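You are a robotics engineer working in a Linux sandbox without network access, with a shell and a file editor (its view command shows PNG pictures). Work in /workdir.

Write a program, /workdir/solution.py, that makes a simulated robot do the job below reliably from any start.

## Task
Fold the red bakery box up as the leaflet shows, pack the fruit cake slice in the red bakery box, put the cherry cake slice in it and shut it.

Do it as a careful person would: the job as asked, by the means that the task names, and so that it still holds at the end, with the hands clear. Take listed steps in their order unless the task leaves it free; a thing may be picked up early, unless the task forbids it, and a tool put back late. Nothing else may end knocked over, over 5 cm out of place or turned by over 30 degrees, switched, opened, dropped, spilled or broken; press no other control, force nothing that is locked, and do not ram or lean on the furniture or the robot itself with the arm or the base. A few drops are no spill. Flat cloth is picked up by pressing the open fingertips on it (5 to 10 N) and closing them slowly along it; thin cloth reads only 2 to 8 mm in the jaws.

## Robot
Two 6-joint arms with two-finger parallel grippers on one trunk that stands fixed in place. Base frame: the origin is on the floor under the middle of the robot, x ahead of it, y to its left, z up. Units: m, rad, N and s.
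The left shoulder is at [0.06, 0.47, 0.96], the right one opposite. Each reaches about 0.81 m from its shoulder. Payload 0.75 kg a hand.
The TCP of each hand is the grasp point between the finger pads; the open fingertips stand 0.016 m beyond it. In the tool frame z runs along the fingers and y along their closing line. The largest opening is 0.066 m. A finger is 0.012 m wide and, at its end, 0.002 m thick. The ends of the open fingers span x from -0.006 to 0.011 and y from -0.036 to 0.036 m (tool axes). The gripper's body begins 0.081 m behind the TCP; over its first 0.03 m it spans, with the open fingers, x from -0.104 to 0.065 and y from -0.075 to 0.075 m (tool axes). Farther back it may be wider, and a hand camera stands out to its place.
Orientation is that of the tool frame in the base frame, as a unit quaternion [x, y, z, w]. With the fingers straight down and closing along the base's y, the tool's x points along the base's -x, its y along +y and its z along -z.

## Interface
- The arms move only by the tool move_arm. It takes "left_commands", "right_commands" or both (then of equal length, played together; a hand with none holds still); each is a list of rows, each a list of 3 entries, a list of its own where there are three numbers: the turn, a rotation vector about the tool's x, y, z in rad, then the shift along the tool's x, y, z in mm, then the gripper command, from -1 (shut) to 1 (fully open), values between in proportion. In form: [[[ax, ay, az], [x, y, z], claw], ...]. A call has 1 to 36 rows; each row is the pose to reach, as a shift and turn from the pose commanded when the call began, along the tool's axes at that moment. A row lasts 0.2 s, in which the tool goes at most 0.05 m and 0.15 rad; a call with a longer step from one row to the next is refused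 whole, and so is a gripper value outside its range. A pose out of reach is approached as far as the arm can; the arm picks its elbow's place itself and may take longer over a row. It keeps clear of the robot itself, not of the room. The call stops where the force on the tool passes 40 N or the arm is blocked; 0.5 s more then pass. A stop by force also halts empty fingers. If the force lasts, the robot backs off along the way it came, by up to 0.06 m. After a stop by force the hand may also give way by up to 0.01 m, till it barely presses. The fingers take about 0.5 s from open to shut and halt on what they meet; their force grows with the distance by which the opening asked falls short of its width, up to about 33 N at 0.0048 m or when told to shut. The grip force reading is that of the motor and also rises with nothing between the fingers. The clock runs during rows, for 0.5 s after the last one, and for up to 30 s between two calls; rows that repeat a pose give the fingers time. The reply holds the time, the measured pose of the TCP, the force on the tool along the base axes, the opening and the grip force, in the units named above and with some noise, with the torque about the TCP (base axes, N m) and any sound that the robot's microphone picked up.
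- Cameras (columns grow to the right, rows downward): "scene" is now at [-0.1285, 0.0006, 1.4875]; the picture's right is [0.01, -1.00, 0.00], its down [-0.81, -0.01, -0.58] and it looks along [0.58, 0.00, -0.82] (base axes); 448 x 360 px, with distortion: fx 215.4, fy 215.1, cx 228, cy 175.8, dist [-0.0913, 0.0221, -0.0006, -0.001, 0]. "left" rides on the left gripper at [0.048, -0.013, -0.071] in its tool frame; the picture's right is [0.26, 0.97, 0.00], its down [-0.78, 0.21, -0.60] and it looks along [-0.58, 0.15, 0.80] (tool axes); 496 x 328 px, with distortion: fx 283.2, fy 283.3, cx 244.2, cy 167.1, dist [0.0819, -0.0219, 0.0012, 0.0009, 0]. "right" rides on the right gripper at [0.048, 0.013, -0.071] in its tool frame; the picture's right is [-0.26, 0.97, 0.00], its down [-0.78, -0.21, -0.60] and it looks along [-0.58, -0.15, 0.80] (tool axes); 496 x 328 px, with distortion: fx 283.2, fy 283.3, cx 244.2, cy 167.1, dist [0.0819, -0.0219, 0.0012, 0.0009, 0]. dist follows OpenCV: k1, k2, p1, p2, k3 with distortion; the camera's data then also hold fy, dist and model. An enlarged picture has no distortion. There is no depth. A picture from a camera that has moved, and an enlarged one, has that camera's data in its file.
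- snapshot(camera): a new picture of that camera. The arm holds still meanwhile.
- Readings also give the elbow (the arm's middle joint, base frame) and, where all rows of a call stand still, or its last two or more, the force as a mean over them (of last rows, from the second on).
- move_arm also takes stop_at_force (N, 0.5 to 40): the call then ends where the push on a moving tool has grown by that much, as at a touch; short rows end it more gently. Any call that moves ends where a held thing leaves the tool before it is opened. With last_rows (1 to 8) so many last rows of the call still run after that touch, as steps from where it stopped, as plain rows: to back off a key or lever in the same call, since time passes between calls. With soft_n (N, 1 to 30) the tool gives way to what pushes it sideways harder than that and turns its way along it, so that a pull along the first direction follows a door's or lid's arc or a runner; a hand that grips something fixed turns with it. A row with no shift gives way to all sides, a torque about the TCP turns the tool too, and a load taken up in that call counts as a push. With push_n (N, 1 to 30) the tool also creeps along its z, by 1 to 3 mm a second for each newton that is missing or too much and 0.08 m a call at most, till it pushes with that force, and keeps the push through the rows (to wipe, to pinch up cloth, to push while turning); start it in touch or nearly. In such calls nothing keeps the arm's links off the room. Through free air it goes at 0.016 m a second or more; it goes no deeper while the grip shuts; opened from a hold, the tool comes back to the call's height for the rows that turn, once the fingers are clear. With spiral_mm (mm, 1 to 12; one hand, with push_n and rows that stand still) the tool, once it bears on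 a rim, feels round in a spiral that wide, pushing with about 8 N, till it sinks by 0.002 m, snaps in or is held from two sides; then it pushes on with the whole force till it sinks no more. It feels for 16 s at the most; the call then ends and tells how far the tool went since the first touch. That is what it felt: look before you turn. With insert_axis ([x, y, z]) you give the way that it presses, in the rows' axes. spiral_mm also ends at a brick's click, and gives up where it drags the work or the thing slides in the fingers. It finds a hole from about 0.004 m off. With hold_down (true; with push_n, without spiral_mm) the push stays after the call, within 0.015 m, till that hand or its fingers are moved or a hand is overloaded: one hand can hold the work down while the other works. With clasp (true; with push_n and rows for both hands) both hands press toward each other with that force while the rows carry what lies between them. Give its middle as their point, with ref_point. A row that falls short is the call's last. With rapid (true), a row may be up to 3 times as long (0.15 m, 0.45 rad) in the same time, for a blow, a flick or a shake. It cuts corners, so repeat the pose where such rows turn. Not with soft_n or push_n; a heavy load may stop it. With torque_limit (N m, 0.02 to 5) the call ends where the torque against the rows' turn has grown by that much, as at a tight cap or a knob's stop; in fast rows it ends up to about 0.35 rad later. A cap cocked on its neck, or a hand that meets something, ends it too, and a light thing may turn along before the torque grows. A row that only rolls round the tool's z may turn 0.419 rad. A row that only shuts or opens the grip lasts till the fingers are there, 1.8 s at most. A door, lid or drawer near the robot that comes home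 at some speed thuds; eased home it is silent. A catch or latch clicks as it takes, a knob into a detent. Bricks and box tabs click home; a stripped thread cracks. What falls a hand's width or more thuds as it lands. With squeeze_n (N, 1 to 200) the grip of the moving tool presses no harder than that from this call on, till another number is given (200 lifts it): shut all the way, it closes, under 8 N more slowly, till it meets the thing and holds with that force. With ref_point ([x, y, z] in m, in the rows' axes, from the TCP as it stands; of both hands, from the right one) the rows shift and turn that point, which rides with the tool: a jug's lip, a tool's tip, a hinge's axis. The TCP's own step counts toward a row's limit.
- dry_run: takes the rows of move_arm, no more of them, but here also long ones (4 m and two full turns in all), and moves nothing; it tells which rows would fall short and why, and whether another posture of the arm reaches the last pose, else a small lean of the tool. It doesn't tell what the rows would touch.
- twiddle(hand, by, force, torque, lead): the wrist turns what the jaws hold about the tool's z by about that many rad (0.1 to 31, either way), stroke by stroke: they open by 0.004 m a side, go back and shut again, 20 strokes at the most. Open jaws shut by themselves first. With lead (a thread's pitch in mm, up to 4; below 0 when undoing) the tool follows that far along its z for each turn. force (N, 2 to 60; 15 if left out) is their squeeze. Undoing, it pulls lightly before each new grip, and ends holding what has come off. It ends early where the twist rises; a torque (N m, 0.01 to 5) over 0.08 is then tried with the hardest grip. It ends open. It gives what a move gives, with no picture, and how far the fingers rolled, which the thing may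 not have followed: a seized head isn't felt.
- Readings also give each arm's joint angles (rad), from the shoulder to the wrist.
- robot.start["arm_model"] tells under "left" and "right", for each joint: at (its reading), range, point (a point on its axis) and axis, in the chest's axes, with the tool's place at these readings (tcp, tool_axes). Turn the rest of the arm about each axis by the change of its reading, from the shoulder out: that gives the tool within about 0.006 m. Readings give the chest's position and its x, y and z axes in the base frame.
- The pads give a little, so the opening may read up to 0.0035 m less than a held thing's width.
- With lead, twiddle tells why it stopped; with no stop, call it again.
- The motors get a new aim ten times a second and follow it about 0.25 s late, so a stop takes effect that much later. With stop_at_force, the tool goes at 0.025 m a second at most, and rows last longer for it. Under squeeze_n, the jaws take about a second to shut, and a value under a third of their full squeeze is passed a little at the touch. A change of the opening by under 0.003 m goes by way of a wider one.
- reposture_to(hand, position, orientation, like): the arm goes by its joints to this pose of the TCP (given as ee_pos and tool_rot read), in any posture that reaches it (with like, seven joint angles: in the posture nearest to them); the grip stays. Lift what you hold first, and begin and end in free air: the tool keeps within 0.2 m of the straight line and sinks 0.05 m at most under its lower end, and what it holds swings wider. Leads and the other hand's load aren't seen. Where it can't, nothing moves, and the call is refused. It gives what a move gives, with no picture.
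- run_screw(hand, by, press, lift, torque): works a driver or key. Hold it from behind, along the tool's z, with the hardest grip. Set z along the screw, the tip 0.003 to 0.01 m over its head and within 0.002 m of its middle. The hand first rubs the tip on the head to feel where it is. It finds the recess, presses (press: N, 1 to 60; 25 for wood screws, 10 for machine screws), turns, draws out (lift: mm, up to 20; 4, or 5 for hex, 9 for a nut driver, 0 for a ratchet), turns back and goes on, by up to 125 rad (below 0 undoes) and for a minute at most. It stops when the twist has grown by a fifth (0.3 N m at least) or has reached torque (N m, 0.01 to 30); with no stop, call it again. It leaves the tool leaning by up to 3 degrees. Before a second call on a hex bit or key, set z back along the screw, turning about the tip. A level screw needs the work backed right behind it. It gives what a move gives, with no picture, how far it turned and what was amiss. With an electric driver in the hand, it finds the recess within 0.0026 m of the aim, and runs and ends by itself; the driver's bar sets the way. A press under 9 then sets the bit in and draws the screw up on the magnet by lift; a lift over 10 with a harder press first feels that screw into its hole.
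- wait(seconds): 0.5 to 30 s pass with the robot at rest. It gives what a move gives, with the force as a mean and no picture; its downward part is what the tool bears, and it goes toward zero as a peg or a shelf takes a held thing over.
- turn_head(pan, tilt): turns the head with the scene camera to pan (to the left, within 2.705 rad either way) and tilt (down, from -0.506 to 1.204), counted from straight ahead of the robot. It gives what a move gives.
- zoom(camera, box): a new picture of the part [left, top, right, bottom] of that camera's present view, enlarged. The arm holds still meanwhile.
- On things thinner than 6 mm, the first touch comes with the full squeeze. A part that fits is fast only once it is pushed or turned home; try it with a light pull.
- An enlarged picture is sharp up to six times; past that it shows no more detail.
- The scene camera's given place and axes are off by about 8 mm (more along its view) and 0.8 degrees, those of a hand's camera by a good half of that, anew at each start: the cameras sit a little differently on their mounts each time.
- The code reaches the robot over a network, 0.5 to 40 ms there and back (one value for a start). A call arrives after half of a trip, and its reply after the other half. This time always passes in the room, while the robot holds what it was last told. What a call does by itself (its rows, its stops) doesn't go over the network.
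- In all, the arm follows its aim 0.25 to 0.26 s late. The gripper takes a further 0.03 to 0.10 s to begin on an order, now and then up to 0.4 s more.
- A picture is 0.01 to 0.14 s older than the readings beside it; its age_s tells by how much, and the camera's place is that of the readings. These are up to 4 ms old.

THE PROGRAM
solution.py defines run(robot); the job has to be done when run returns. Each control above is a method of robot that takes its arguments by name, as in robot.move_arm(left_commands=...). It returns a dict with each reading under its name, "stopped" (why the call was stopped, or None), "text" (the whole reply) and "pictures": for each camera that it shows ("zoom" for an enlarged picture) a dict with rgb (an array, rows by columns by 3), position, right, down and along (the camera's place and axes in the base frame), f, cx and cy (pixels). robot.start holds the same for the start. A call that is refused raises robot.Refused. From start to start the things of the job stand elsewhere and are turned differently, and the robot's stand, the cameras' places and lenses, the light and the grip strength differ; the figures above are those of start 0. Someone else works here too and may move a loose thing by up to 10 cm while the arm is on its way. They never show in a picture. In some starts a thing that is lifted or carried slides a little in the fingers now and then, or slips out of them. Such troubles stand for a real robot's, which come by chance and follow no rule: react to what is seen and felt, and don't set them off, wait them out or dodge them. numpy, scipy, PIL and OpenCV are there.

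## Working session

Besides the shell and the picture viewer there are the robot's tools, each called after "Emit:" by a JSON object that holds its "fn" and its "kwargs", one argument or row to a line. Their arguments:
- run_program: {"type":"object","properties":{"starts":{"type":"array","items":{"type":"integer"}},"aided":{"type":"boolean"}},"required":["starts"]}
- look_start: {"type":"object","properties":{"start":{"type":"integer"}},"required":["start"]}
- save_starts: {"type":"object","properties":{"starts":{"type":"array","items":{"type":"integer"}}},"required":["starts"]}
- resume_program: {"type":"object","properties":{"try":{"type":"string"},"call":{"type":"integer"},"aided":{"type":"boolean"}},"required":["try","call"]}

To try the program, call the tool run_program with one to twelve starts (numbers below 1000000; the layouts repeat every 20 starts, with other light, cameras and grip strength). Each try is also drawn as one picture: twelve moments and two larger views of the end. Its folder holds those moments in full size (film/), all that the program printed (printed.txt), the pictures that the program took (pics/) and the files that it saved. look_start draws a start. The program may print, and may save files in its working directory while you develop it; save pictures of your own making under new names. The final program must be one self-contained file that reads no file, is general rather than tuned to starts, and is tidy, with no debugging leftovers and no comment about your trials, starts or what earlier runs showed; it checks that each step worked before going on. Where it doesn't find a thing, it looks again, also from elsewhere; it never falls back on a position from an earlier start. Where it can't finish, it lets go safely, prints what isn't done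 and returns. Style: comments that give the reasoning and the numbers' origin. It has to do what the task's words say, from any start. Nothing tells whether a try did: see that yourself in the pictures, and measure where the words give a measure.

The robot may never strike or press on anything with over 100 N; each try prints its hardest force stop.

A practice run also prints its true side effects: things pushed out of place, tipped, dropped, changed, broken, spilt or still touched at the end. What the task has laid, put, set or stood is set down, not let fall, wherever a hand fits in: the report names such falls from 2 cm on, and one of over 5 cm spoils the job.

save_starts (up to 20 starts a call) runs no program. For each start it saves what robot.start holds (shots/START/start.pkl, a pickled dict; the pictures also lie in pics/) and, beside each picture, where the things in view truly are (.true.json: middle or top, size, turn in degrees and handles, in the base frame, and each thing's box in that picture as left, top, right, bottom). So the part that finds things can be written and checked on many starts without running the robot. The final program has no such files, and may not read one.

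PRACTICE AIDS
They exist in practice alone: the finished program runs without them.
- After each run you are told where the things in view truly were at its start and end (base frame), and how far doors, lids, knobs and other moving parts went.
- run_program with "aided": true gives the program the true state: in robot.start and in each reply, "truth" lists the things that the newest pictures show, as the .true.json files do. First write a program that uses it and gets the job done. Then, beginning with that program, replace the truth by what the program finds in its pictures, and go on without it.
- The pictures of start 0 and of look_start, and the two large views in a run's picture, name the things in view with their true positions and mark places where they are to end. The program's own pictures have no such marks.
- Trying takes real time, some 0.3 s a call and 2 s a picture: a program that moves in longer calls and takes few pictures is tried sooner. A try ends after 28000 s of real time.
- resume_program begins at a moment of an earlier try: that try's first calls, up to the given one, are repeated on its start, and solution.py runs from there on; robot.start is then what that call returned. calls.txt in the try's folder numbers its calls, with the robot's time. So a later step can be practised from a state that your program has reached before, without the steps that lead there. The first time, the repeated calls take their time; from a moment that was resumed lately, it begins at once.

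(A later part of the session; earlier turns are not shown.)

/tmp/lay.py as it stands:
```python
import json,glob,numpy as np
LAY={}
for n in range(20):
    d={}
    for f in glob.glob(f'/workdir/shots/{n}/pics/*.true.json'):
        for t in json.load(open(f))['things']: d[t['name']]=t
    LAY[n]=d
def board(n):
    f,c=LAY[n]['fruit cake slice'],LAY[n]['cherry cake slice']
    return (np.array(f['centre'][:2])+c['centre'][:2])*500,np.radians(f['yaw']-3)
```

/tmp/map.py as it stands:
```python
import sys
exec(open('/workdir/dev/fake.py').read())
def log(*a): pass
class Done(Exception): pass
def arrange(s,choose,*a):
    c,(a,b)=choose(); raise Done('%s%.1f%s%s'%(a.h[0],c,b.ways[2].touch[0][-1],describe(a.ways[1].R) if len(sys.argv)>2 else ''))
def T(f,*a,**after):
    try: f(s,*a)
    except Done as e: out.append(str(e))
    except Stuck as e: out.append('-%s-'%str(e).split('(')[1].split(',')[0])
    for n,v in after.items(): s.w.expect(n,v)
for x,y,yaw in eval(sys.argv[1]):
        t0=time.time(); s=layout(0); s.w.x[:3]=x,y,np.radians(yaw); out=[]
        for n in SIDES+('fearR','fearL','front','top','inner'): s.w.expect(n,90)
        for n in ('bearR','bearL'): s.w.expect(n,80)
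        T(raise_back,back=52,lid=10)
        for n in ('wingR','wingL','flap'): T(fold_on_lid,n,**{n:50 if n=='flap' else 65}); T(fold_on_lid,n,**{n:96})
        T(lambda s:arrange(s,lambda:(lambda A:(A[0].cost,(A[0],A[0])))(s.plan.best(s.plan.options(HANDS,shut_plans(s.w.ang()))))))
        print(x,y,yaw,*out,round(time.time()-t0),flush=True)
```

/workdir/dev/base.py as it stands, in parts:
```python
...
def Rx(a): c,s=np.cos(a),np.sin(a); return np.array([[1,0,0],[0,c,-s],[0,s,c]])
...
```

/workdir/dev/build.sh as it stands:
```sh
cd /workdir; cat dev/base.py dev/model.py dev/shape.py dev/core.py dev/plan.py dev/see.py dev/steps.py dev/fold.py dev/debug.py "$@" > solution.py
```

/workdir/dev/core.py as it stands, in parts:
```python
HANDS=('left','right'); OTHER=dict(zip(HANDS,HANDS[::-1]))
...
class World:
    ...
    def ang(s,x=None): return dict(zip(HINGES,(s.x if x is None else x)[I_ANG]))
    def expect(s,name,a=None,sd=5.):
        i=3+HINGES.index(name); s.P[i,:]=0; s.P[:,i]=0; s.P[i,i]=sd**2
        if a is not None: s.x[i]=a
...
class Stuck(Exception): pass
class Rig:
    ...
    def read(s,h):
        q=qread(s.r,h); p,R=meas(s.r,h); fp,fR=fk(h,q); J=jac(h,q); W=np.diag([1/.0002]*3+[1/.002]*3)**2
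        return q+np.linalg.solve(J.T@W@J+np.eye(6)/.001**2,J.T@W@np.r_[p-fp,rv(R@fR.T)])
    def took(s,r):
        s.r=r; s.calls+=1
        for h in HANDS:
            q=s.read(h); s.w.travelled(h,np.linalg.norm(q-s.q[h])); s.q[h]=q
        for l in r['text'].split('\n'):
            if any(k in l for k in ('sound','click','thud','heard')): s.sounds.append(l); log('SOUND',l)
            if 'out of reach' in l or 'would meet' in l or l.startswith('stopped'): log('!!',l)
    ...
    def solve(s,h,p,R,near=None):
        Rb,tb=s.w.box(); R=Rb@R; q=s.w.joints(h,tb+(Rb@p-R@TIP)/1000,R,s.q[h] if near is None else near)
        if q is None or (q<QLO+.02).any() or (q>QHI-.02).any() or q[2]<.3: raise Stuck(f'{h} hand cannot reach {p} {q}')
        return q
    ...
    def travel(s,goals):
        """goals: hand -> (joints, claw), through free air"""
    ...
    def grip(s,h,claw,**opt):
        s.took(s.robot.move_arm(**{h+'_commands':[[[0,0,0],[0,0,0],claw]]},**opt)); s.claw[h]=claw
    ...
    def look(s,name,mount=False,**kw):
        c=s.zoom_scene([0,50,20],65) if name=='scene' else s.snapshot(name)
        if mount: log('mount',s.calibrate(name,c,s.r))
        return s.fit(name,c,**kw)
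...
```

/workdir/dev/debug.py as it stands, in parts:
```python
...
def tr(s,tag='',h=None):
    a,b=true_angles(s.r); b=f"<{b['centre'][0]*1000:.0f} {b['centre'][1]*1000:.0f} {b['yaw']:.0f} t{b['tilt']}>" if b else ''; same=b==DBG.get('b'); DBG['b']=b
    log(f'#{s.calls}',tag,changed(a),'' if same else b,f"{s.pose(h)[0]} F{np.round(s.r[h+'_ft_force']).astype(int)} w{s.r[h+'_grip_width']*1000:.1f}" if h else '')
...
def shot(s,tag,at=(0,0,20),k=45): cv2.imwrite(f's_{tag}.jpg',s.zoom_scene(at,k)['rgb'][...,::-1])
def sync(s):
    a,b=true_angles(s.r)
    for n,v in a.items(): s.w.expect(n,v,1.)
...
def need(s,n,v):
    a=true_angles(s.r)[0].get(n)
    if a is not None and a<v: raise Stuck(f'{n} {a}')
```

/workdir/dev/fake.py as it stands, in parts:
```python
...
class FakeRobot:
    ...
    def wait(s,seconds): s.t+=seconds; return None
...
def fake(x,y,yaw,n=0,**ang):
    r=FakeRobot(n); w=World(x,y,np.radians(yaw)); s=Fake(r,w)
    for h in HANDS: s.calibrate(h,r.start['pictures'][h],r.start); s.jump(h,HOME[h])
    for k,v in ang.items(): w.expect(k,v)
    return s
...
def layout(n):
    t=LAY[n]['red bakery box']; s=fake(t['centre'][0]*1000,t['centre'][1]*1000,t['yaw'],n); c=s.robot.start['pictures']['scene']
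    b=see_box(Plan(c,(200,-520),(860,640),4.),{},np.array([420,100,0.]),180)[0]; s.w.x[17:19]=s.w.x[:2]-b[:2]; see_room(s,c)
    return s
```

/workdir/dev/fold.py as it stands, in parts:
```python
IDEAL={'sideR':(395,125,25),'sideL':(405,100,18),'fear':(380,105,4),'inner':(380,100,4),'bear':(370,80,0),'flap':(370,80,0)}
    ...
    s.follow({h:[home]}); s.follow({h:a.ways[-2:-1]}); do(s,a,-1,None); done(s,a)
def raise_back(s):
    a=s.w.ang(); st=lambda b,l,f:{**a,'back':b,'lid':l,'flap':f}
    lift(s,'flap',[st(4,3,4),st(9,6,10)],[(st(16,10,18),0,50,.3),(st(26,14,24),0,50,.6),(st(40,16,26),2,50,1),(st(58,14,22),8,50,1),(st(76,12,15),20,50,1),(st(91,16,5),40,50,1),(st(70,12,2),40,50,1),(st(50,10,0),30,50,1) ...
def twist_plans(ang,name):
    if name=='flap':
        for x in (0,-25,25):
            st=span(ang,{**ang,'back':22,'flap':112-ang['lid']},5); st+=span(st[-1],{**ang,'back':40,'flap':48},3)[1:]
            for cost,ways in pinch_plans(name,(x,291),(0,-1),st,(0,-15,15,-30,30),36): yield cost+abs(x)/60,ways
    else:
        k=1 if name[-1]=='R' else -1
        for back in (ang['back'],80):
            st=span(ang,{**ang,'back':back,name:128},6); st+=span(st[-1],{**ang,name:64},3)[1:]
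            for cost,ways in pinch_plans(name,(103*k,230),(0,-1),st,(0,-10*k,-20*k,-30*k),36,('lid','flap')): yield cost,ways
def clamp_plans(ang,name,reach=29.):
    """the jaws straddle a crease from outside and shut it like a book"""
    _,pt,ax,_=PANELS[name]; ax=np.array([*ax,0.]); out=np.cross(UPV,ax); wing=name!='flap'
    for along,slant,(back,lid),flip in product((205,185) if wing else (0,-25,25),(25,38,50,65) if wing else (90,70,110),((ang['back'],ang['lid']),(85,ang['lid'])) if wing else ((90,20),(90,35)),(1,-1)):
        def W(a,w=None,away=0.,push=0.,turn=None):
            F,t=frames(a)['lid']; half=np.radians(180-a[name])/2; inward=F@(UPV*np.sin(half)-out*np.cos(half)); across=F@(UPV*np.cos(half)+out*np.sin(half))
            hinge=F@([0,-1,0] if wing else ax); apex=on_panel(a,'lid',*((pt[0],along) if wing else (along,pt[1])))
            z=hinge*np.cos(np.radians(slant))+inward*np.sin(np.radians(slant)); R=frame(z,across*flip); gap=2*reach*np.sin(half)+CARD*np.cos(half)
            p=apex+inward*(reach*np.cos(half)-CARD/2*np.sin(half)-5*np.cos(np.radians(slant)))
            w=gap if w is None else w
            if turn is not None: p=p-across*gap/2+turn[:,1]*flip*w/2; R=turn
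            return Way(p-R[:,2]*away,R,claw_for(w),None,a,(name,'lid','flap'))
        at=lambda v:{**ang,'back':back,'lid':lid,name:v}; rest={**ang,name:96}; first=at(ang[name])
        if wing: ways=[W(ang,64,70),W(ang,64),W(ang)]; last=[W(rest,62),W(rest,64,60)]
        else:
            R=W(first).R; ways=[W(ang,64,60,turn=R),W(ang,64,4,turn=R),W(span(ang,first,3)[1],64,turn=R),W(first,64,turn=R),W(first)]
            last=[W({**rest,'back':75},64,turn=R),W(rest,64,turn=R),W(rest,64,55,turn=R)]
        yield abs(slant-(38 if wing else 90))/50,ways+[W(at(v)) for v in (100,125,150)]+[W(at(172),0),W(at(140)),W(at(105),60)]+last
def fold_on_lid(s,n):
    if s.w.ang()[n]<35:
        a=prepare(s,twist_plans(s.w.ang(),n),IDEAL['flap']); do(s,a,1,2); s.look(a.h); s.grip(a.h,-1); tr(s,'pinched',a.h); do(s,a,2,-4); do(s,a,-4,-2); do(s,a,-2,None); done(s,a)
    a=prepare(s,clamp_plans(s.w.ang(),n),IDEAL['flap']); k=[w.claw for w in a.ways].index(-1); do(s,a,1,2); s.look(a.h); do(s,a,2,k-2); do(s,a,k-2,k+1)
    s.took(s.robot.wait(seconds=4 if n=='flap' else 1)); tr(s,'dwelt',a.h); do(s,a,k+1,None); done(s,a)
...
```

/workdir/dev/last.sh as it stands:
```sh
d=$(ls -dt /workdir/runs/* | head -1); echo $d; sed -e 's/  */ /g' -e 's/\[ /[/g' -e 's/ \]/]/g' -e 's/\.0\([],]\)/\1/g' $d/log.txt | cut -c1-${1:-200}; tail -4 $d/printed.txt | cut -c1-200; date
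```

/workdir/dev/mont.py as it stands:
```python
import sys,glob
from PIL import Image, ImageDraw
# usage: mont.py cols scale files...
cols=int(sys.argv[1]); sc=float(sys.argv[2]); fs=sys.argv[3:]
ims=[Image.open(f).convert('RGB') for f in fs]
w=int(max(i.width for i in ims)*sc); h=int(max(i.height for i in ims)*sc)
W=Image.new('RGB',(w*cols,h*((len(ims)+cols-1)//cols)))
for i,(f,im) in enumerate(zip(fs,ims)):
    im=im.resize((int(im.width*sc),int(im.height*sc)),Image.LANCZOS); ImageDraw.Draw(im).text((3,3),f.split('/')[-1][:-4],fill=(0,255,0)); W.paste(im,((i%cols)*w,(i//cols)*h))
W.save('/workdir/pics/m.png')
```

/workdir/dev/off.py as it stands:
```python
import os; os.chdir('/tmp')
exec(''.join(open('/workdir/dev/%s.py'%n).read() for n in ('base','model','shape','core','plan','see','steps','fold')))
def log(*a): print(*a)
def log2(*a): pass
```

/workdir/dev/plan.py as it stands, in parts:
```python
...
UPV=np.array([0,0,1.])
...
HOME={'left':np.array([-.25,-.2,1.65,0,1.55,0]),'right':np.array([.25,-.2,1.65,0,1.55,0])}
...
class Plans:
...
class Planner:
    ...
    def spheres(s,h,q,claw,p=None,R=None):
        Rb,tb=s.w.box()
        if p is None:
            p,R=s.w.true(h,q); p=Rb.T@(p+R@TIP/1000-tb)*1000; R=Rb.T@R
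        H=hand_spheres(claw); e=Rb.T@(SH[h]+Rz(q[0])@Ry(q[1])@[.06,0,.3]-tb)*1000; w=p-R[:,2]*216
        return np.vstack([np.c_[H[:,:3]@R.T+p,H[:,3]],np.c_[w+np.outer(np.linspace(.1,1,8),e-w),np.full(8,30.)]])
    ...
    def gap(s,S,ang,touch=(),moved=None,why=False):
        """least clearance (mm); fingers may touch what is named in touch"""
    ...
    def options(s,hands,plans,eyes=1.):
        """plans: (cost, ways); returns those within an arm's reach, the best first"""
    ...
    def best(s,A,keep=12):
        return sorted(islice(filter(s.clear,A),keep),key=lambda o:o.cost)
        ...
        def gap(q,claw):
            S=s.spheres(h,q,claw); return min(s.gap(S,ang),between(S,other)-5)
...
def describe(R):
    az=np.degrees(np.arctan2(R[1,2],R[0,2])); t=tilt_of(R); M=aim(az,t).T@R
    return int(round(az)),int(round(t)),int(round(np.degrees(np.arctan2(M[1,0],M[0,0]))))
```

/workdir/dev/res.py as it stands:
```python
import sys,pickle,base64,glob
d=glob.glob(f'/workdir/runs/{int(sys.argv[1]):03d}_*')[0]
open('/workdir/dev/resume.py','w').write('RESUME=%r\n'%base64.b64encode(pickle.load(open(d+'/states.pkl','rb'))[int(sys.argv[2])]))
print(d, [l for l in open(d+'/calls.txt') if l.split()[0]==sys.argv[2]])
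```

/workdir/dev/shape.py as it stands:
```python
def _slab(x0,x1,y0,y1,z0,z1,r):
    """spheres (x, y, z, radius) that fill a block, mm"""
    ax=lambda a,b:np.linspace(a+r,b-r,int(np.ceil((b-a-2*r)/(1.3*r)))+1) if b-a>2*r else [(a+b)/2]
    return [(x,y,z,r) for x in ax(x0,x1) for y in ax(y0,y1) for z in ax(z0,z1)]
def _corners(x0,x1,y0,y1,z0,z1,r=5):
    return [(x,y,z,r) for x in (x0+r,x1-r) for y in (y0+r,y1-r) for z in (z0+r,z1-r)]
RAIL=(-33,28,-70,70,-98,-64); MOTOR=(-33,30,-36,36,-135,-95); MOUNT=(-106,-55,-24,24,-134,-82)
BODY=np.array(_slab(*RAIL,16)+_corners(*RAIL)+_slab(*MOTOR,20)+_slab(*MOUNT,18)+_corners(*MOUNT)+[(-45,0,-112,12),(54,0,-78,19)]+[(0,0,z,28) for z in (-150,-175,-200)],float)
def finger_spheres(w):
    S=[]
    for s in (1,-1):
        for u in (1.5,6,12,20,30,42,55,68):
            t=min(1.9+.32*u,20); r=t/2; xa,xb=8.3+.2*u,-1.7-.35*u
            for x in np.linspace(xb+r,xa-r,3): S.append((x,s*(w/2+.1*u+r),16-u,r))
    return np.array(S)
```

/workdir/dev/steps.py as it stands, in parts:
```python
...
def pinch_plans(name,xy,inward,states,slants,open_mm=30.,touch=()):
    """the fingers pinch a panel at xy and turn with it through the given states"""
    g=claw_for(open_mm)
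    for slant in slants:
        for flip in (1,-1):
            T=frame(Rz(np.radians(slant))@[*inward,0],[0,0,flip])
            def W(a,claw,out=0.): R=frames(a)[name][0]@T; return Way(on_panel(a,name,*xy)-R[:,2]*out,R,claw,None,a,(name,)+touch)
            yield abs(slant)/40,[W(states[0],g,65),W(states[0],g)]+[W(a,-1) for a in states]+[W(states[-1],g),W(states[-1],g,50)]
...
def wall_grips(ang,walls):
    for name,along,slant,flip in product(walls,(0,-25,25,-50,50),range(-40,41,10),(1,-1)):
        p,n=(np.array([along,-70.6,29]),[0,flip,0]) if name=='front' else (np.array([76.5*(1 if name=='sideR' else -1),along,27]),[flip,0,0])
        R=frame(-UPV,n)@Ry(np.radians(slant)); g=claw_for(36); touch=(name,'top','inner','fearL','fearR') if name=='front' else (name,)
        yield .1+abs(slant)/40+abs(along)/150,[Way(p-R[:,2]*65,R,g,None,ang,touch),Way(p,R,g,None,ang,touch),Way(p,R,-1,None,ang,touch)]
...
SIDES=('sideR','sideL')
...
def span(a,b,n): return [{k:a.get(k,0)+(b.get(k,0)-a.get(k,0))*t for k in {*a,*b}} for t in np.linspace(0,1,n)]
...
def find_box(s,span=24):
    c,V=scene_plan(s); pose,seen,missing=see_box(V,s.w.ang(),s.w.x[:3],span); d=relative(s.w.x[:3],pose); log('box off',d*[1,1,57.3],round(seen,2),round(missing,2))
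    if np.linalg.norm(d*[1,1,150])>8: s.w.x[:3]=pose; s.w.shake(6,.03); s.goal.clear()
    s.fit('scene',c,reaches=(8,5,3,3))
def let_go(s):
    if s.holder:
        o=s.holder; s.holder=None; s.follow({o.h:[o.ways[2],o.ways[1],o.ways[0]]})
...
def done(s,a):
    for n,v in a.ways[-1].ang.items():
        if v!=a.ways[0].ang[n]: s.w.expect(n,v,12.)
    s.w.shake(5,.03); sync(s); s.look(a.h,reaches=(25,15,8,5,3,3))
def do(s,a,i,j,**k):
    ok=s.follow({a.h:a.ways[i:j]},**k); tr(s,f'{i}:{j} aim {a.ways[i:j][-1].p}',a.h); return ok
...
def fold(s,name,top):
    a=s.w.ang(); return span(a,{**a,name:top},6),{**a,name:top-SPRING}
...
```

View /workdir/start0/pics/000_scene.png

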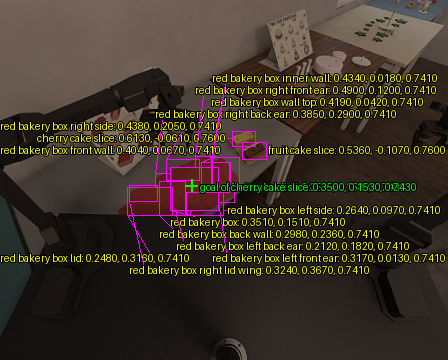

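View /workdir/runs/051_start0/film.png

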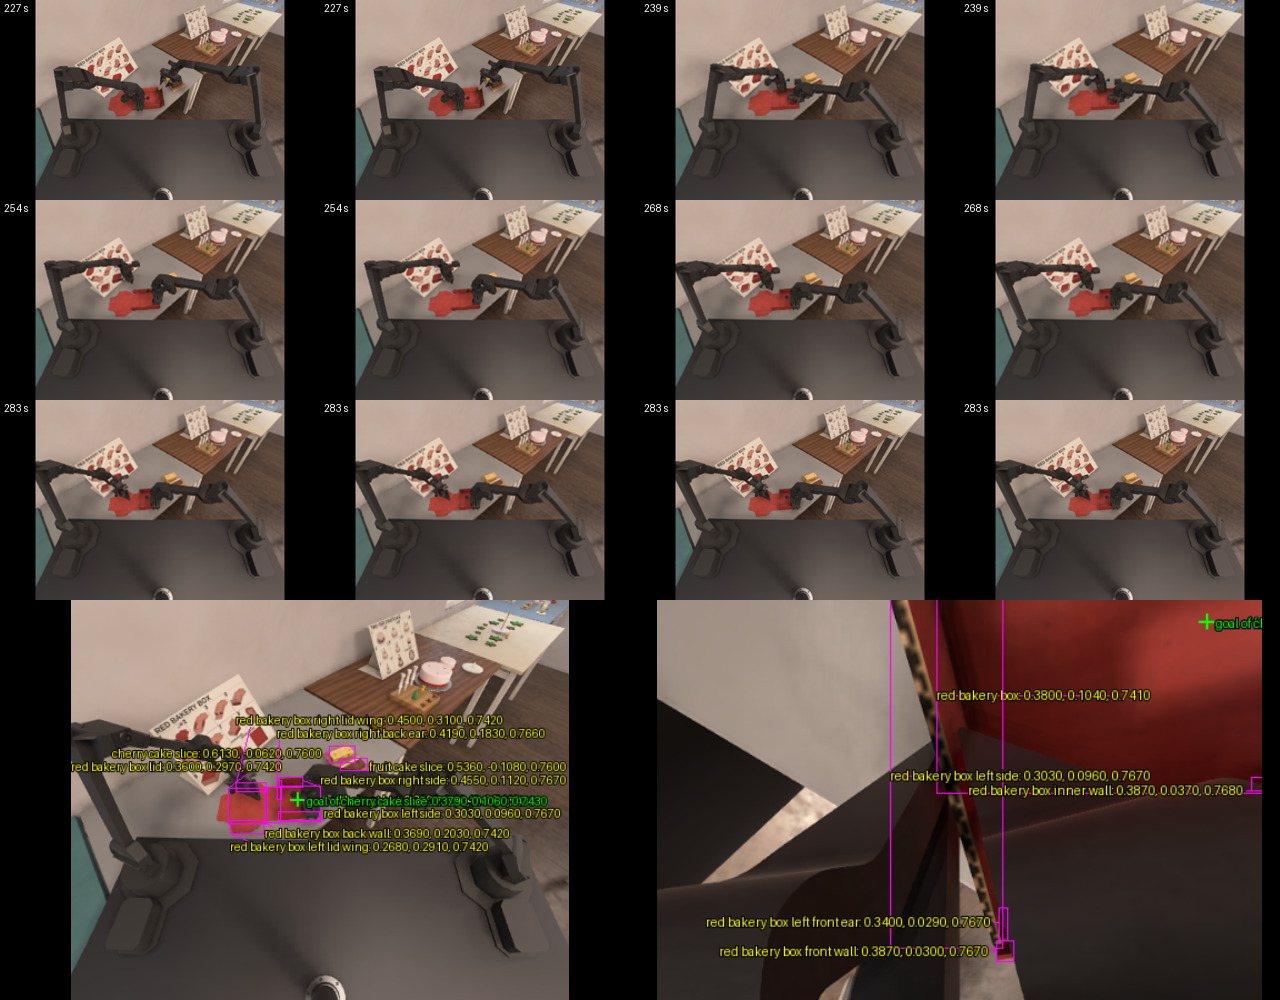

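```bash
cd /workdir; cat > /tmp/why.py <<'E'
import sys
exec(open('/workdir/dev/fake.py').read())
from collections import Counter
def log(*a): pass
def tray(x,y,yaw,**k):
    s=layout(0); s.w.x[:3]=x,y,np.radians(yaw)
    for n in SIDES+('fearR','fearL','front','top','inner'): s.w.expect(n,90)
    for n in ('bearR','bearL'): s.w.expect(n,80)
    for n,v in k.items(): s.w.expect(n,v)
    return s
def why(s,plans,hands=HANDS,n=14):
    A=s.plan.options(hands,plans); print(len(A),'reachable')
    for o in A[:n]:
        g=[s.plan.gap(s.plan.spheres(o.h,q,w.claw,w.p,w.R),w.ang,w.touch,why=True)+(i,) for i,(w,q) in enumerate(zip(o.ways,o.qs))]
        m=min(g); print(o.h,round(o.cost,1),describe(o.ways[1].R),'gap %.0f %s @%d'%m)
if __name__=='__main__' and len(sys.argv)>1:
  for pose in eval(sys.argv[1]):
    s=tray(*pose,back=52,lid=10); print(pose)
    for n in ('wingR','wingL'):
        print(n,'twist'); why(s,twist_plans(s.w.ang(),n),n=8); s.w.expect(n,65); print(n,'clamp'); why(s,clamp_plans(s.w.ang(),n),n=8); s.w.expect(n,96)
E
OMP_NUM_THREADS=1 python /tmp/why.py "[(380,104,6)]"
```

```text
(380, 104, 6)
wingR twist
8 reachable
left 0.9 (-128, 34, -123) gap 2 flap @7
left 1.0 (-128, 34, -123) gap 2 flap @7
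left 1.0 (-90, 28, -90) gap -4 flap @1
left 1.1 (-111, 30, -108) gap 1 flap @7
left 1.1 (-90, 28, -90) gap -4 flap @1
left 1.1 (-141, 40, -133) gap 1 flap @7
left 1.1 (-141, 40, -133) gap 1 flap @7
left 1.2 (-111, 30, -108) gap 1 flap @7
wingR clamp
14 reachable
left 0.4 (-112, 63, -164) gap -40 leaflet @0
left 0.4 (-112, 63, -164) gap -37 leaflet @0
left 0.5 (-112, 63, -164) gap -37 leaflet @0
left 0.5 (-112, 63, -164) gap -40 leaflet @0
left 0.7 (-115, 75, -165) gap -61 leaflet @10
left 0.7 (-115, 75, -165) gap -58 leaflet @10
left 0.7 (-112, 63, 16) gap -33 leaflet @0
left 0.7 (-107, 51, -161) gap -17 leaflet @0
wingL twist
7 reachable
left 0.5 (-90, 28, -90) gap 2 flap @7
left 1.3 (-69, 30, -72) gap 1 flap @7
left 1.4 (-69, 30, 108) gap 1 flap @7
left 1.4 (-69, 30, 108) gap 1 flap @7
left 2.2 (-39, 40, 133) gap 1 flap @7
left 2.2 (-39, 40, 133) gap 1 flap @7
left 2.5 (-39, 40, -47) gap 5 flap @7
wingL clamp
0 reachable
```

```bash
cd /workdir; python - <<'E'
s=open('dev/fold.py').read()
s=s.replace("""            st=span(ang,{**ang,'back':back,name:128},6); st+=span(st[-1],{**ang,name:64},3)[1:]
            for cost,ways in pinch_plans(name,(103*k,230),(0,-1),st,(0,-10*k,-20*k,-30*k),36,('lid','flap')): yield cost,ways""","""            st=span(ang,{**ang,'back':back,name:120},6); st+=span(st[-1],{**ang,name:60},3)[1:]
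            for cost,ways in pinch_plans(name,(101*k,232),(0,-1),st,(0,-10*k,-20*k,-30*k),30,('lid','flap')): yield cost,ways""")
s=s.replace("product((205,185) if wing else (0,-25,25),(25,38,50,65) if wing else (90,70,110)","product((230,220,205) if wing else (0,-25,25),(0,10,20,30,40) if wing else (90,70,110)")
s=s.replace("abs(slant-(38 if wing else 90))/50","abs(slant-(20 if wing else 90))/50")
open('dev/fold.py','w').write(s)
E
OMP_NUM_THREADS=1 python /tmp/why.py "[(380,104,6)]";  OMP_NUM_THREADS=1 python /tmp/map.py "[(380,104,6),(370,80,0),(400,100,15),(400,100,-15),(400,120,30),(400,60,0)]"
```

```text
(380, 104, 6)
wingR twist
8 reachable
left 0.9 (-128, 34, -123) gap 5 flap @7
left 0.9 (-90, 28, -90) gap -2 flap @1
left 1.0 (-128, 34, -123) gap 5 flap @7
left 1.0 (-90, 28, -90) gap -2 flap @1
left 1.0 (-111, 30, -108) gap 4 flap @7
left 1.1 (-141, 40, -133) gap 4 leaflet @0
left 1.1 (-111, 30, -108) gap 4 flap @7
left 1.1 (-141, 40, -133) gap 4 leaflet @0
wingR clamp
45 reachable
left 0.4 (-105, 46, -159) gap -9 leaflet @0
left 0.4 (-105, 46, -159) gap -8 leaflet @0
left 0.5 (-105, 46, -159) gap -16 flap @6
left 0.5 (-105, 46, -159) gap -9 leaflet @0
left 0.5 (-105, 46, -159) gap -8 leaflet @0
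left 0.5 (-105, 46, -159) gap -16 flap @6
left 0.6 (-105, 46, 21) gap 3 flap @6
left 0.6 (-105, 46, 21) gap -7 flap @6
wingL twist
7 reachable
left 0.5 (-90, 28, -90) gap 4 flap @7
left 1.3 (-69, 30, -72) gap 4 flap @7
left 1.4 (-69, 30, 108) gap 4 flap @7
left 1.4 (-69, 30, 108) gap 4 flap @7
left 2.2 (-39, 40, 133) gap 10 flap @7
left 2.2 (-39, 40, 133) gap 10 flap @7
left 2.5 (-39, 40, -47) gap 9 flap @7
wingL clamp
12 reachable
left 0.7 (-90, 28, -32) gap 2 flap @8
left 0.7 (-90, 28, -32) gap 2 flap @8
left 0.7 (-90, 28, -32) gap -8 flap @8
left 0.7 (-90, 28, -32) gap -8 flap @8
left 0.7 (-90, 28, -32) gap -17 flap @8
left 0.7 (-90, 28, -32) gap -17 flap @8
left 0.9 (-81, 37, -25) gap 1 flap @6
left 1.0 (-81, 37, -25) gap -9 flap @6
380 104 6 l3.8L l3.7L -45- l3.6L -12- l0.9L l2.0t l0.6d 4
370 80 0 l3.4L l2.7t l3.7t l3.4t -14- l0.6t l2.0t l0.6d 4
400 100 15 l4.1t l3.8t l3.1t l3.0t -12- l0.9t l2.2t l0.6d 4
400 100 -15 -106- -2- -26- l3.7L l2.8L l1.1L l2.3t l0.5d 4
400 120 30 l5.5t l4.3t l2.2t l2.8t -6- l1.2t l3.4t l0.8d 4
400 60 0 l3.3L l3.5t -32- l3.4t -16- l0.6t l2.6t l0.5d 4
```

```bash
cd /workdir; python - <<'E'
s=open('dev/fold.py').read()
s=s.replace("product((230,220,205) if wing else (0,-25,25),(0,10,20,30,40) if wing else (90,70,110)","product((233,215) if wing else (0,-25,25),(0,36,45) if wing else (90,70,110)")
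s=s.replace("yield abs(slant-(20 if wing else 90))/50,","yield (slant/40-1.5 if wing else abs(slant-90)/50),")
s=s.replace("30,('lid','flap')): yield cost,ways","30,('lid','flap')): yield cost-1.5,ways")
s=s.replace("def clamp_plans(ang,name,reach=29.)","def clamp_plans(ang,name,reach=28.)")
open('dev/fold.py','w').write(s)
E
OMP_NUM_THREADS=1 python /tmp/map.py "[(380,104,6),(370,80,0),(400,100,15),(400,120,30),(400,60,0)]" v
cat > dev/e1.py <<'E'
def test(s):
    sync(s); raise_back(s); shot(s,'back',(0,100,60),60); need(s,'back',35)
    fold_on_lid(s,'wingR'); shot(s,'wingR',(0,100,60),60)
E
python dev/res.py 51 172; sh dev/build.sh dev/resume.py dev/e1.py
```

```text
380 104 6 l3.8L(-90, 8, -90) l2.2L(-128, 34, -123) l1.9L(-90, 28, 32) l2.1L(-90, 28, -90) l1.7L(-90, 28, -32) l0.9L(-90, 28, -90) l2.0t(-90, 45, -90) l0.6d(-105, 40, -105) 4
370 80 0 l3.4L(-90, 8, -90) l1.2t(-141, 40, -133) l2.1t(-90, 28, 32) l1.9t(-90, 28, -90) l1.5t(-90, 28, -32) l0.6t(-90, 28, -90) l2.0t(-90, 45, -90) l0.6d(-105, 40, -105) 4
400 100 15 l4.1t(-90, 8, -90) l2.3t(-128, 34, -123) l1.9t(-90, 28, 32) l1.5t(-39, 40, 133) l1.8t(-90, 28, -32) l0.9t(-90, 28, -90) l2.2t(-90, 45, -90) l0.6d(-105, 40, -105) 4
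400 120 30 l5.5t(-90, 8, -90) l2.8t(-111, 30, -108) l1.1t(-111, 61, 17) l1.3t(-39, 40, 133) l2.5t(-90, 28, -32) l1.2t(-90, 28, -90) l3.3t(-117, 48, -109) l0.8d(-120, 40, -90) 4
400 60 0 l3.3L(-90, 8, -90) l2.0t(-128, 34, -123) l2.1t(-90, 28, 32) l1.9t(-90, 28, -90) l1.5t(-90, 28, -32) l0.6t(-90, 28, -90) l2.6t(-90, 45, -90) l0.5d(-90, 40, -90) 4
/workdir/runs/051_start0 ['172 283.2 s snapshot\n']
```

Emit:
{"fn": "resume_program", "kwargs": {
  "try": "051_start0",
  "call": 172,
  "aided": true
}}

```text
start 0: the program ran to its end; ended at 303 s after 12 calls; force stops 0; side effects: sb box left side is still touched; picture: runs/052_start0/film.png
truly, at the start (base frame, m): red bakery box middle [0.351, 0.151, 0.741], turned 32.0 degrees; fruit cake slice middle [0.536, -0.107, 0.76], turned -56.0 degrees; red bakery box inside top [0.35, 0.153, 0.743], turned 32.0 degrees; cherry cake slice middle [0.613, -0.061, 0.76], turned -63.0 degrees; red bakery box back wall middle [0.298, 0.236, 0.741], turned to -0.0 degrees (shut 90.0, open 0.0); red bakery box left side middle [0.264, 0.097, 0.741], turned to -0.0 degrees (shut 90.0, open 0.0); red bakery box left back ear middle [0.212, 0.182, 0.741], turned to 0.0 degrees (shut 90.0, open 0.0); red bakery box front wall middle [0.404, 0.067, 0.741], turned to -0.0 degrees (shut 90.0, open 0.0); red bakery box right side middle [0.438, 0.205, 0.741], turned to -0.0 degrees (shut 90.0, open 0.0); red bakery box right back ear middle [0.385, 0.29, 0.741], turned to 0.0 degrees (shut 90.0, open 0.0); red bakery box left front ear middle [0.317, 0.013, 0.741], turned to -0.0 degrees (shut 90.0, open 0.0); red bakery box wall top middle [0.419, 0.042, 0.741], turned to -0.0 degrees (shut 90.0, open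 0.0); red bakery box lid middle [0.248, 0.316, 0.741], turned to 0.0 degrees (shut 90.0, open 0.0); red bakery box right front ear middle [0.49, 0.12, 0.741], turned to -0.0 degrees (shut 90.0, open 0.0); red bakery box inner wall middle [0.434, 0.018, 0.741], turned to 0.0 degrees (shut 90.0, open 0.0); red bakery box right lid wing middle [0.324, 0.367, 0.741], turned to 0.0 degrees (shut 90.0, open 0.0)
truly, at the end (base frame, m): red bakery box middle [0.379, 0.103, 0.741], turned 5.0 degrees; fruit cake slice middle [0.536, -0.108, 0.76], turned -56.0 degrees; red bakery box inside top [0.379, 0.105, 0.743], turned 5.0 degrees; cherry cake slice middle [0.613, -0.062, 0.76], turned -63.0 degrees; red bakery box left side middle [0.303, 0.096, 0.767], turned to 90.6 degrees (shut 90.0, open 0.0); red bakery box left front ear middle [0.339, 0.028, 0.767], turned to 89.6 degrees (shut 90.0, open 0.0); red bakery box inner wall middle [0.385, 0.036, 0.769], turned to 100.2 degrees (shut 90.0, open 0.0); red bakery box wall top middle [0.385, 0.032, 0.793], turned to 78.8 degrees (shut 90.0, open 0.0); red bakery box front wall middle [0.386, 0.029, 0.767], turned to 89.6 degrees (shut 90.0, open 0.0); red bakery box left back ear middle [0.324, 0.174, 0.767], turned to 80.2 degrees (shut 90.0, open 0.0); red bakery box right front ear middle [0.433, 0.037, 0.767], turned to 89.6 degrees (shut 90.0, open 0.0); red bakery box right side middle [0.455, 0.11, 0.767], turned to 89.5 degrees (shut 90.0, open 0.0); red bakery box back wall middle [0.37, 0.202, 0.742], turned to 0.2 degrees (shut 90.0, open 0.0); red bakery box right back ear middle [0.42, 0.181, 0.767], turned to 84.3 degrees (shut 90.0, open 0.0); red bakery box lid middle [0.361, 0.297, 0.742], turned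 to -0.3 degrees (shut 90.0, open 0.0); red bakery box left lid wing middle [0.27, 0.291, 0.742], turned to 0.3 degrees (shut 90.0, open 0.0)
truly, parts that move: red bakery box back wall turns from 90 (shut) to 0 (open) degrees: -0 at the start, -0.1 to 0.2 on the way, 0.2 at the end; red bakery box left side turns from 90 (shut) to 0 (open) degrees: -0 at the start, -0 to 90.9 on the way, 90.6 at the end; red bakery box left back ear turns from 90 (shut) to 0 (open) degrees: 0 at the start, -0.2 to 138.3 on the way, 80.2 at the end; red bakery box front wall turns from 90 (shut) to 0 (open) degrees: -0 at the start, -0 to 90.5 on the way, 89.6 at the end; red bakery box right side turns from 90 (shut) to 0 (open) degrees: -0 at the start, -0 to 91.5 on the way, 89.5 at the end; red bakery box right back ear turns from 90 (shut) to 0 (open) degrees: 0 at the start, -3 to 145.1 on the way, 84.3 at the end; red bakery box left front ear turns from 90 (shut) to 0 (open) degrees: -0 at the start, -0 to 89.6 on the way, 89.6 at the end; red bakery box wall top turns from 90 (shut) to 0 (open) degrees: -0 at the start, -0 to 97.6 on the way, 78.8 at the end
```

```bash
cd /workdir; sh dev/last.sh 170
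```

```text
/workdir/runs/052_start0
do [('left', 3.4, 6, (-90, 8, -90), [0, 286, 3]), ('right', -0.7, 20, (90, 10, 180), [-76, -25, 27])] 2.6
#175 1:2 aim [0. 289.2 13.5] sideR=90 sideL=90 fearR=90 bearL=80 front=90 top=79 inner=100 <379 106 6 t0> [-2.5 289.2 9.9] F[4 0 5] w50.1
felt left 0.8 sd 1.7
#178 slid [0. 282.2 3.5] <379 105 6 t0> [-2.1 286.3 3.9] F[-5 23 30] w52.8
#179 rose [0. 273.4 65.9] <379 103 5 t0> [-1.4 269.2 64.3] F[7 -1 -7] w49.9
#180 6:12 aim [0. 8. 192.2] bearR=84 [-0.1 7.1 189.8] F[-8 9 -1] w49.9
#181 dwelt [0.6 5.6 190.1] F[-4 5 0] w49.9
#182 12:None aim [0. 169.4 219.9] [-1.1 169.3 217.4] F[0 -1 -8] w49.9
 try: test(s)
 ~~~~^^^
 File "solution.py", line 946, in test
 sync(s); raise_back(s); shot(s,'back',(0,100,60),60); need(s,'back',35)
 ~~~~^^^^^^^^^^^^^
 File "solution.py", line 943, in need
 if a is not None and a<v: raise Stuck(f'{n} {a}')
 ^^^^^^^^^^^^^^^^^^^^^^^
<run_path>.Stuck: back 0.2

64 302.6 {'move_arm': [7, 47], 'snapshot': [3, 3], 'wait': [1, 12], 'zoom': [1, 1]}
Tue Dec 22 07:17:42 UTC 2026
```

```bash
cd /workdir; python - <<'E'
s=open('dev/fold.py').read()
i=s.index('def raise_back'); j=s.index('def twist_plans')
s=s[:i]+'''def tip_plans(ang,top=90):
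    """the tray is tipped on to its back wall, so that the table folds that crease"""
    crease=np.array([0,74,CARD/2]); flat={n:0 for n in ang}; rest={**ang,'back':50}
    for cost,ways in wall_grips(ang,('front',)):
        def W(t): Q=Rx(-np.radians(t)); return ways[2]._replace(p=crease+Q@(ways[2].p-crease),R=Q@ways[2].R,F=-UPV*min(8,t/3),ang=flat)
        turn=[W(t) for t in np.linspace(0,top,7)[1:]]
        yield cost,ways+turn+turn[-2::-1]+[w._replace(ang=rest) for w in ways[::-1]]
def alone(s,plans,ideal,good=3.):
    plans=Plans(plans)
    def choose():
        A=s.plan.best(s.plan.options(HANDS,plans,.5))
        if not A: raise Stuck('out of reach (0,')
        return A[0].cost,(A[0],A[0])
    a=arrange(s,choose,[s.w.ang()]*2,ideal,good)[0]; h=a.h; W=a.ways; log('alone',h,round(a.cost,1),round(a.gap),describe(W[1].R),W[2].p.round())
    let_go(s); s.travel({h:(s.solve(h,W[0].p,W[0].R,a.qs[0]),W[0].claw),OTHER[h]:(HOME[OTHER[h]],1)}); s.look(h)
    return a
def raise_back(s):
    a=alone(s,tip_plans(s.w.ang()),IDEAL['flap']); do(s,a,1,2); s.grip(a.h,-1); do(s,a,3,6); do(s,a,6,9); s.took(s.robot.wait(seconds=4)); tr(s,'dwelt',a.h); shot(s,'tipped',(0,100,60),60)
    do(s,a,9,-2); do(s,a,-2,None); done(s,a); find_box(s)
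'''+s[j:]
open('dev/fold.py','w').write(s)
E
cat > /tmp/a.py <<'E'
exec(open('/tmp/why.py').read())
for pose in [(380,104,6),(370,80,0),(420,100,0),(400,120,25)]:
    s=tray(*pose); print(pose); why(s,tip_plans(s.w.ang()),n=4)
E
OMP_NUM_THREADS=1 python /tmp/a.py
```

```text
(380, 104, 6)
16 reachable
left 1.0 (0, 0, 0) gap 35 table @1
left 1.1 (0, 0, 0) gap 35 table @1
left 1.2 (0, 0, 0) gap 35 table @1
left 1.3 (180, 10, 180) gap 35 table @1
(370, 80, 0)
15 reachable
left 0.9 (0, 0, 0) gap 35 table @1
left 1.1 (0, 0, 0) gap 35 table @1
left 1.3 (0, 0, 0) gap 35 table @1
left 1.3 (0, 0, 0) gap 18 sideL @1
(420, 100, 0)
14 reachable
left 1.0 (0, 0, 0) gap 35 table @1
left 1.1 (0, 0, 0) gap 35 table @1
left 1.2 (0, 0, 0) gap 18 sideL @1
left 1.4 (0, 10, 0) gap 35 table @1
(400, 120, 25)
12 reachable
left 1.6 (180, 10, 180) gap 35 table @1
left 1.7 (180, 10, 180) gap 35 table @1
left 1.9 (180, 20, 180) gap 23 sideL @1
left 1.9 (0, 0, 0) gap 35 table @1
```

```bash
cd /workdir; sh dev/build.sh dev/resume.py dev/e1.py
```

```text
(no output)
```

Emit:
{"fn": "resume_program", "kwargs": {
  "try": "051_start0",
  "call": 172,
  "aided": true
}}

```text
start 0: the program ran to its end; ended at 307 s after 14 calls; force stops 0; side effects: none; picture: runs/053_start0/film.png
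truly, at the start (base frame, m): red bakery box middle [0.351, 0.151, 0.741], turned 32.0 degrees; fruit cake slice middle [0.536, -0.107, 0.76], turned -56.0 degrees; red bakery box inside top [0.35, 0.153, 0.743], turned 32.0 degrees; cherry cake slice middle [0.613, -0.061, 0.76], turned -63.0 degrees; red bakery box back wall middle [0.298, 0.236, 0.741], turned to -0.0 degrees (shut 90.0, open 0.0); red bakery box left side middle [0.264, 0.097, 0.741], turned to -0.0 degrees (shut 90.0, open 0.0); red bakery box left back ear middle [0.212, 0.182, 0.741], turned to 0.0 degrees (shut 90.0, open 0.0); red bakery box front wall middle [0.404, 0.067, 0.741], turned to -0.0 degrees (shut 90.0, open 0.0); red bakery box right side middle [0.438, 0.205, 0.741], turned to -0.0 degrees (shut 90.0, open 0.0); red bakery box right back ear middle [0.385, 0.29, 0.741], turned to 0.0 degrees (shut 90.0, open 0.0); red bakery box left front ear middle [0.317, 0.013, 0.741], turned to -0.0 degrees (shut 90.0, open 0.0); red bakery box wall top middle [0.419, 0.042, 0.741], turned to -0.0 degrees (shut 90.0, open 0.0); red bakery box lid middle [0.248, 0.316, 0.741], turned to 0.0 degrees (shut 90.0, open 0.0); red bakery box right front ear middle [0.49, 0.12, 0.741], turned to -0.0 degrees (shut 90.0, open 0.0); red bakery box inner wall middle [0.434, 0.018, 0.741], turned to 0.0 degrees (shut 90.0, open 0.0); red bakery box right lid wing middle [0.324, 0.367, 0.741], turned to 0.0 degrees (shut 90.0, open 0.0)
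truly, at the end (base frame, m): red bakery box middle [0.379, 0.109, 0.741], turned 6.0 degrees; fruit cake slice middle [0.536, -0.108, 0.76], turned -56.0 degrees; red bakery box inside top [0.379, 0.111, 0.743], turned 6.0 degrees; cherry cake slice middle [0.613, -0.062, 0.76], turned -63.0 degrees; red bakery box wall top middle [0.386, 0.038, 0.793], turned to 75.8 degrees (shut 90.0, open 0.0); red bakery box inner wall middle [0.386, 0.042, 0.769], turned to 103.1 degrees (shut 90.0, open 0.0); red bakery box front wall middle [0.386, 0.035, 0.767], turned to 89.6 degrees (shut 90.0, open 0.0); red bakery box right side middle [0.455, 0.116, 0.767], turned to 89.9 degrees (shut 90.0, open 0.0); red bakery box left side middle [0.303, 0.101, 0.767], turned to 88.9 degrees (shut 90.0, open 0.0); red bakery box right back ear middle [0.42, 0.186, 0.767], turned to 85.3 degrees (shut 90.0, open 0.0); red bakery box left back ear middle [0.324, 0.178, 0.768], turned to 83.7 degrees (shut 90.0, open 0.0); red bakery box back wall middle [0.37, 0.204, 0.755], turned to 32.8 degrees (shut 90.0, open 0.0); serving board middle [0.575, -0.085, 0.745], turned -59.0 degrees; red bakery box lid middle [0.362, 0.284, 0.806], turned to -1.0 degrees (shut 90.0, open 0.0); red bakery box right lid wing middle [0.453, 0.295, 0.807], turned to 0.3 degrees (shut 90.0, open 0.0); red bakery box left lid wing middle [0.271, 0.278, 0.807], turned to 0.3 degrees (shut 90.0, open 0.0)
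truly, parts that move: red bakery box back wall turns from 90 (shut) to 0 (open) degrees: -0 at the start, -0.2 to 83.8 on the way, 32.8 at the end; red bakery box left side turns from 90 (shut) to 0 (open) degrees: -0 at the start, -0 to 90 on the way, 88.9 at the end; red bakery box left back ear turns from 90 (shut) to 0 (open) degrees: 0 at the start, 0 to 89.1 on the way, 83.7 at the end; red bakery box front wall turns from 90 (shut) to 0 (open) degrees: -0 at the start, -0 to 90.5 on the way, 89.6 at the end; red bakery box right side turns from 90 (shut) to 0 (open) degrees: -0 at the start, -0 to 90.2 on the way, 89.9 at the end; red bakery box right back ear turns from 90 (shut) to 0 (open) degrees: 0 at the start, 0 to 89.2 on the way, 85.3 at the end; red bakery box left front ear turns from 90 (shut) to 0 (open) degrees: -0 at the start, -0 to 90 on the way, 89.6 at the end; red bakery box wall top turns from 90 (shut) to 0 (open) degrees: -0 at the start, -0 to 82.1 on the way, 75.8 at the end
```

```bash
cd /workdir; sh dev/last.sh 170
```

```text
/workdir/runs/053_start0
alone left 0.9 35 (0, 0, 0) [0. -71. 29.]
#176 1:2 aim [0. -70.6 29.] sideR=90 sideL=90 fearL=90 bearR=84 bearL=80 front=90 top=79 inner=100 <379 108 6 t0> [-3. -69.7 25.6] F[0 -2 6] w36.1
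SOUND heard: click, click
#178 3:6 aim [0. -8.8 123.2] top=82 inner=99 back=27 lid=11 <374 140 4 t38> [-3.5 -7.3 119.3] F[10 -9 0] w9.1
#179 6:9 aim [0. 101.5 146.1] bearR=89 bearL=89 back=83 lid=0 <370 192 4 t83> [-2.6 100.1 146.1] F[-7 2 17] w9.3
#180 dwelt <370 192 4 t84> [-2.3 100.8 146.] F[-7 2 17] w9.3
#182 9:-2 aim [0. -70.6 29.] bearR=85 bearL=84 top=76 inner=104 back=34 <379 109 6 t1> [-0.7 -70. 26.9] F[-12 17 3] w8.5
#183 -2:None aim [0. -70.6 94.] <379 109 6 t0> [0.3 -71.8 91.6] F[-1 1 -8] w36.3
box off [-2.1 2.6 -1.4] 0.95 0.02
 try: test(s)
 ~~~~^^^
 File "solution.py", line 962, in test
 sync(s); raise_back(s); shot(s,'back',(0,100,60),60); need(s,'back',35)
 ~~~~^^^^^^^^^^^^^
 File "solution.py", line 959, in need
 if a is not None and a<v: raise Stuck(f'{n} {a}')
 ^^^^^^^^^^^^^^^^^^^^^^^
<run_path>.Stuck: back 32.8

72 306.9 {'move_arm': [8, 53], 'snapshot': [2, 2], 'wait': [1, 12], 'zoom': [3, 4]}
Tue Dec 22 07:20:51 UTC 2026
```

```bash
cd /workdir; cat > /tmp/a.py <<'E'
exec(open('/tmp/why.py').read())
for pose in [(380,104,6),(370,60,0),(420,60,0)]:
  for back,lid in ((35,0),(38,25)):
    s=tray(*pose,back=back,lid=lid); print(pose,back,lid)
    for n in ('wingR','wingL','flap'):
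        print(n,'twist',end=' '); why(s,twist_plans(s.w.ang(),n),n=1); s.w.expect(n,58); print(n,'clamp',end=' '); why(s,clamp_plans(s.w.ang(),n),n=1); s.w.expect(n,96)
E
OMP_NUM_THREADS=1 python /tmp/a.py; python dev/mont.py 2 1 runs/053_start0/s_tipped.jpg runs/053_start0/s_back.jpg
```

```text
(380, 104, 6) 35 0
wingR twist 16 reachable
left -0.8 (-90, 55, 90) gap -10 leaflet @0
wingR clamp 12 reachable
left -0.7 (-90, 55, -151) gap -24 leaflet @10
wingL twist 3 reachable
left -0.9 (-90, 55, -90) gap 4 flap @7
wingL clamp 4 reachable
left -0.8 (-90, 55, -29) gap 5 flap @3
flap twist 12 reachable
left 0.5 (-90, 55, -90) gap 18 leaflet @1
flap clamp 10 reachable
left 0.4 (-90, 26, -90) gap 19 flap @1
(380, 104, 6) 38 25
wingR twist 8 reachable
left -0.6 (-90, 27, -90) gap -1 flap @1
wingR clamp 10 reachable
left -1.0 (-90, 27, 29) gap 5 flap @3
wingL twist 6 reachable
left -1.0 (-90, 27, -90) gap 4 flap @7
wingL clamp 4 reachable
left -1.2 (-90, 27, -29) gap 5 flap @3
flap twist 15 reachable
left 0.3 (-90, 27, -90) gap 30 lid @2
flap clamp 15 reachable
left 0.3 (-90, 26, -90) gap 24 wingL @10
(370, 60, 0) 35 0
wingR twist 16 reachable
left -0.8 (-90, 55, 90) gap -7 leaflet @0
wingR clamp 9 reachable
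left -0.7 (-90, 55, -151) gap -31 leaflet @0
wingL twist 4 reachable
left -0.9 (-90, 55, -90) gap 4 flap @7
wingL clamp 4 reachable
left -0.8 (-90, 55, -29) gap 5 flap @3
flap twist 13 reachable
left 0.5 (-90, 55, -90) gap 5 leaflet @0
flap clamp 9 reachable
left 0.5 (-90, 41, -90) gap 19 flap @1
(370, 60, 0) 38 25
wingR twist 6 reachable
left -0.5 (-129, 33, -124) gap 5 flap @7
wingR clamp 9 reachable
left -0.7 (-90, 27, -151) gap 0 flap @6
wingL twist 4 reachable
left -1.0 (-90, 27, -90) gap 4 flap @7
wingL clamp 4 reachable
left -1.2 (-90, 27, -29) gap 5 flap @3
flap twist 14 reachable
left 0.3 (-90, 27, -90) gap 30 lid @2
flap clamp 13 reachable
left 0.5 (-90, 41, -90) gap 30 wingL @10
(420, 60, 0) 35 0
wingR twist 12 reachable
left -0.8 (-90, 55, 90) gap -34 leaflet @0
wingR clamp 5 reachable
left -0.7 (-90, 55, -151) gap -63 leaflet @0
wingL twist 6 reachable
left -0.9 (-90, 55, -90) gap 4 flap @7
wingL clamp 6 reachable
left -0.9 (-90, 55, -29) gap 5 flap @3
flap twist 14 reachable
left 0.5 (-90, 55, -90) gap -25 leaflet @0
flap clamp 7 reachable
left 0.5 (-90, 41, -90) gap 19 flap @1
(420, 60, 0) 38 25
wingR twist 3 reachable
left -0.5 (-90, 27, -90) gap -1 flap @1
wingR clamp 7 reachable
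left -0.7 (-90, 27, -151) gap 0 flap @6
wingL twist 2 reachable
left -1.0 (-90, 27, -90) gap 4 flap @7
wingL clamp 4 reachable
left -1.2 (-90, 27, -29) gap 5 flap @3
flap twist 12 reachable
left 0.3 (-90, 27, -90) gap 30 lid @2
flap clamp 9 reachable
left 0.4 (-90, 41, -90) gap 24 wingL @10
```

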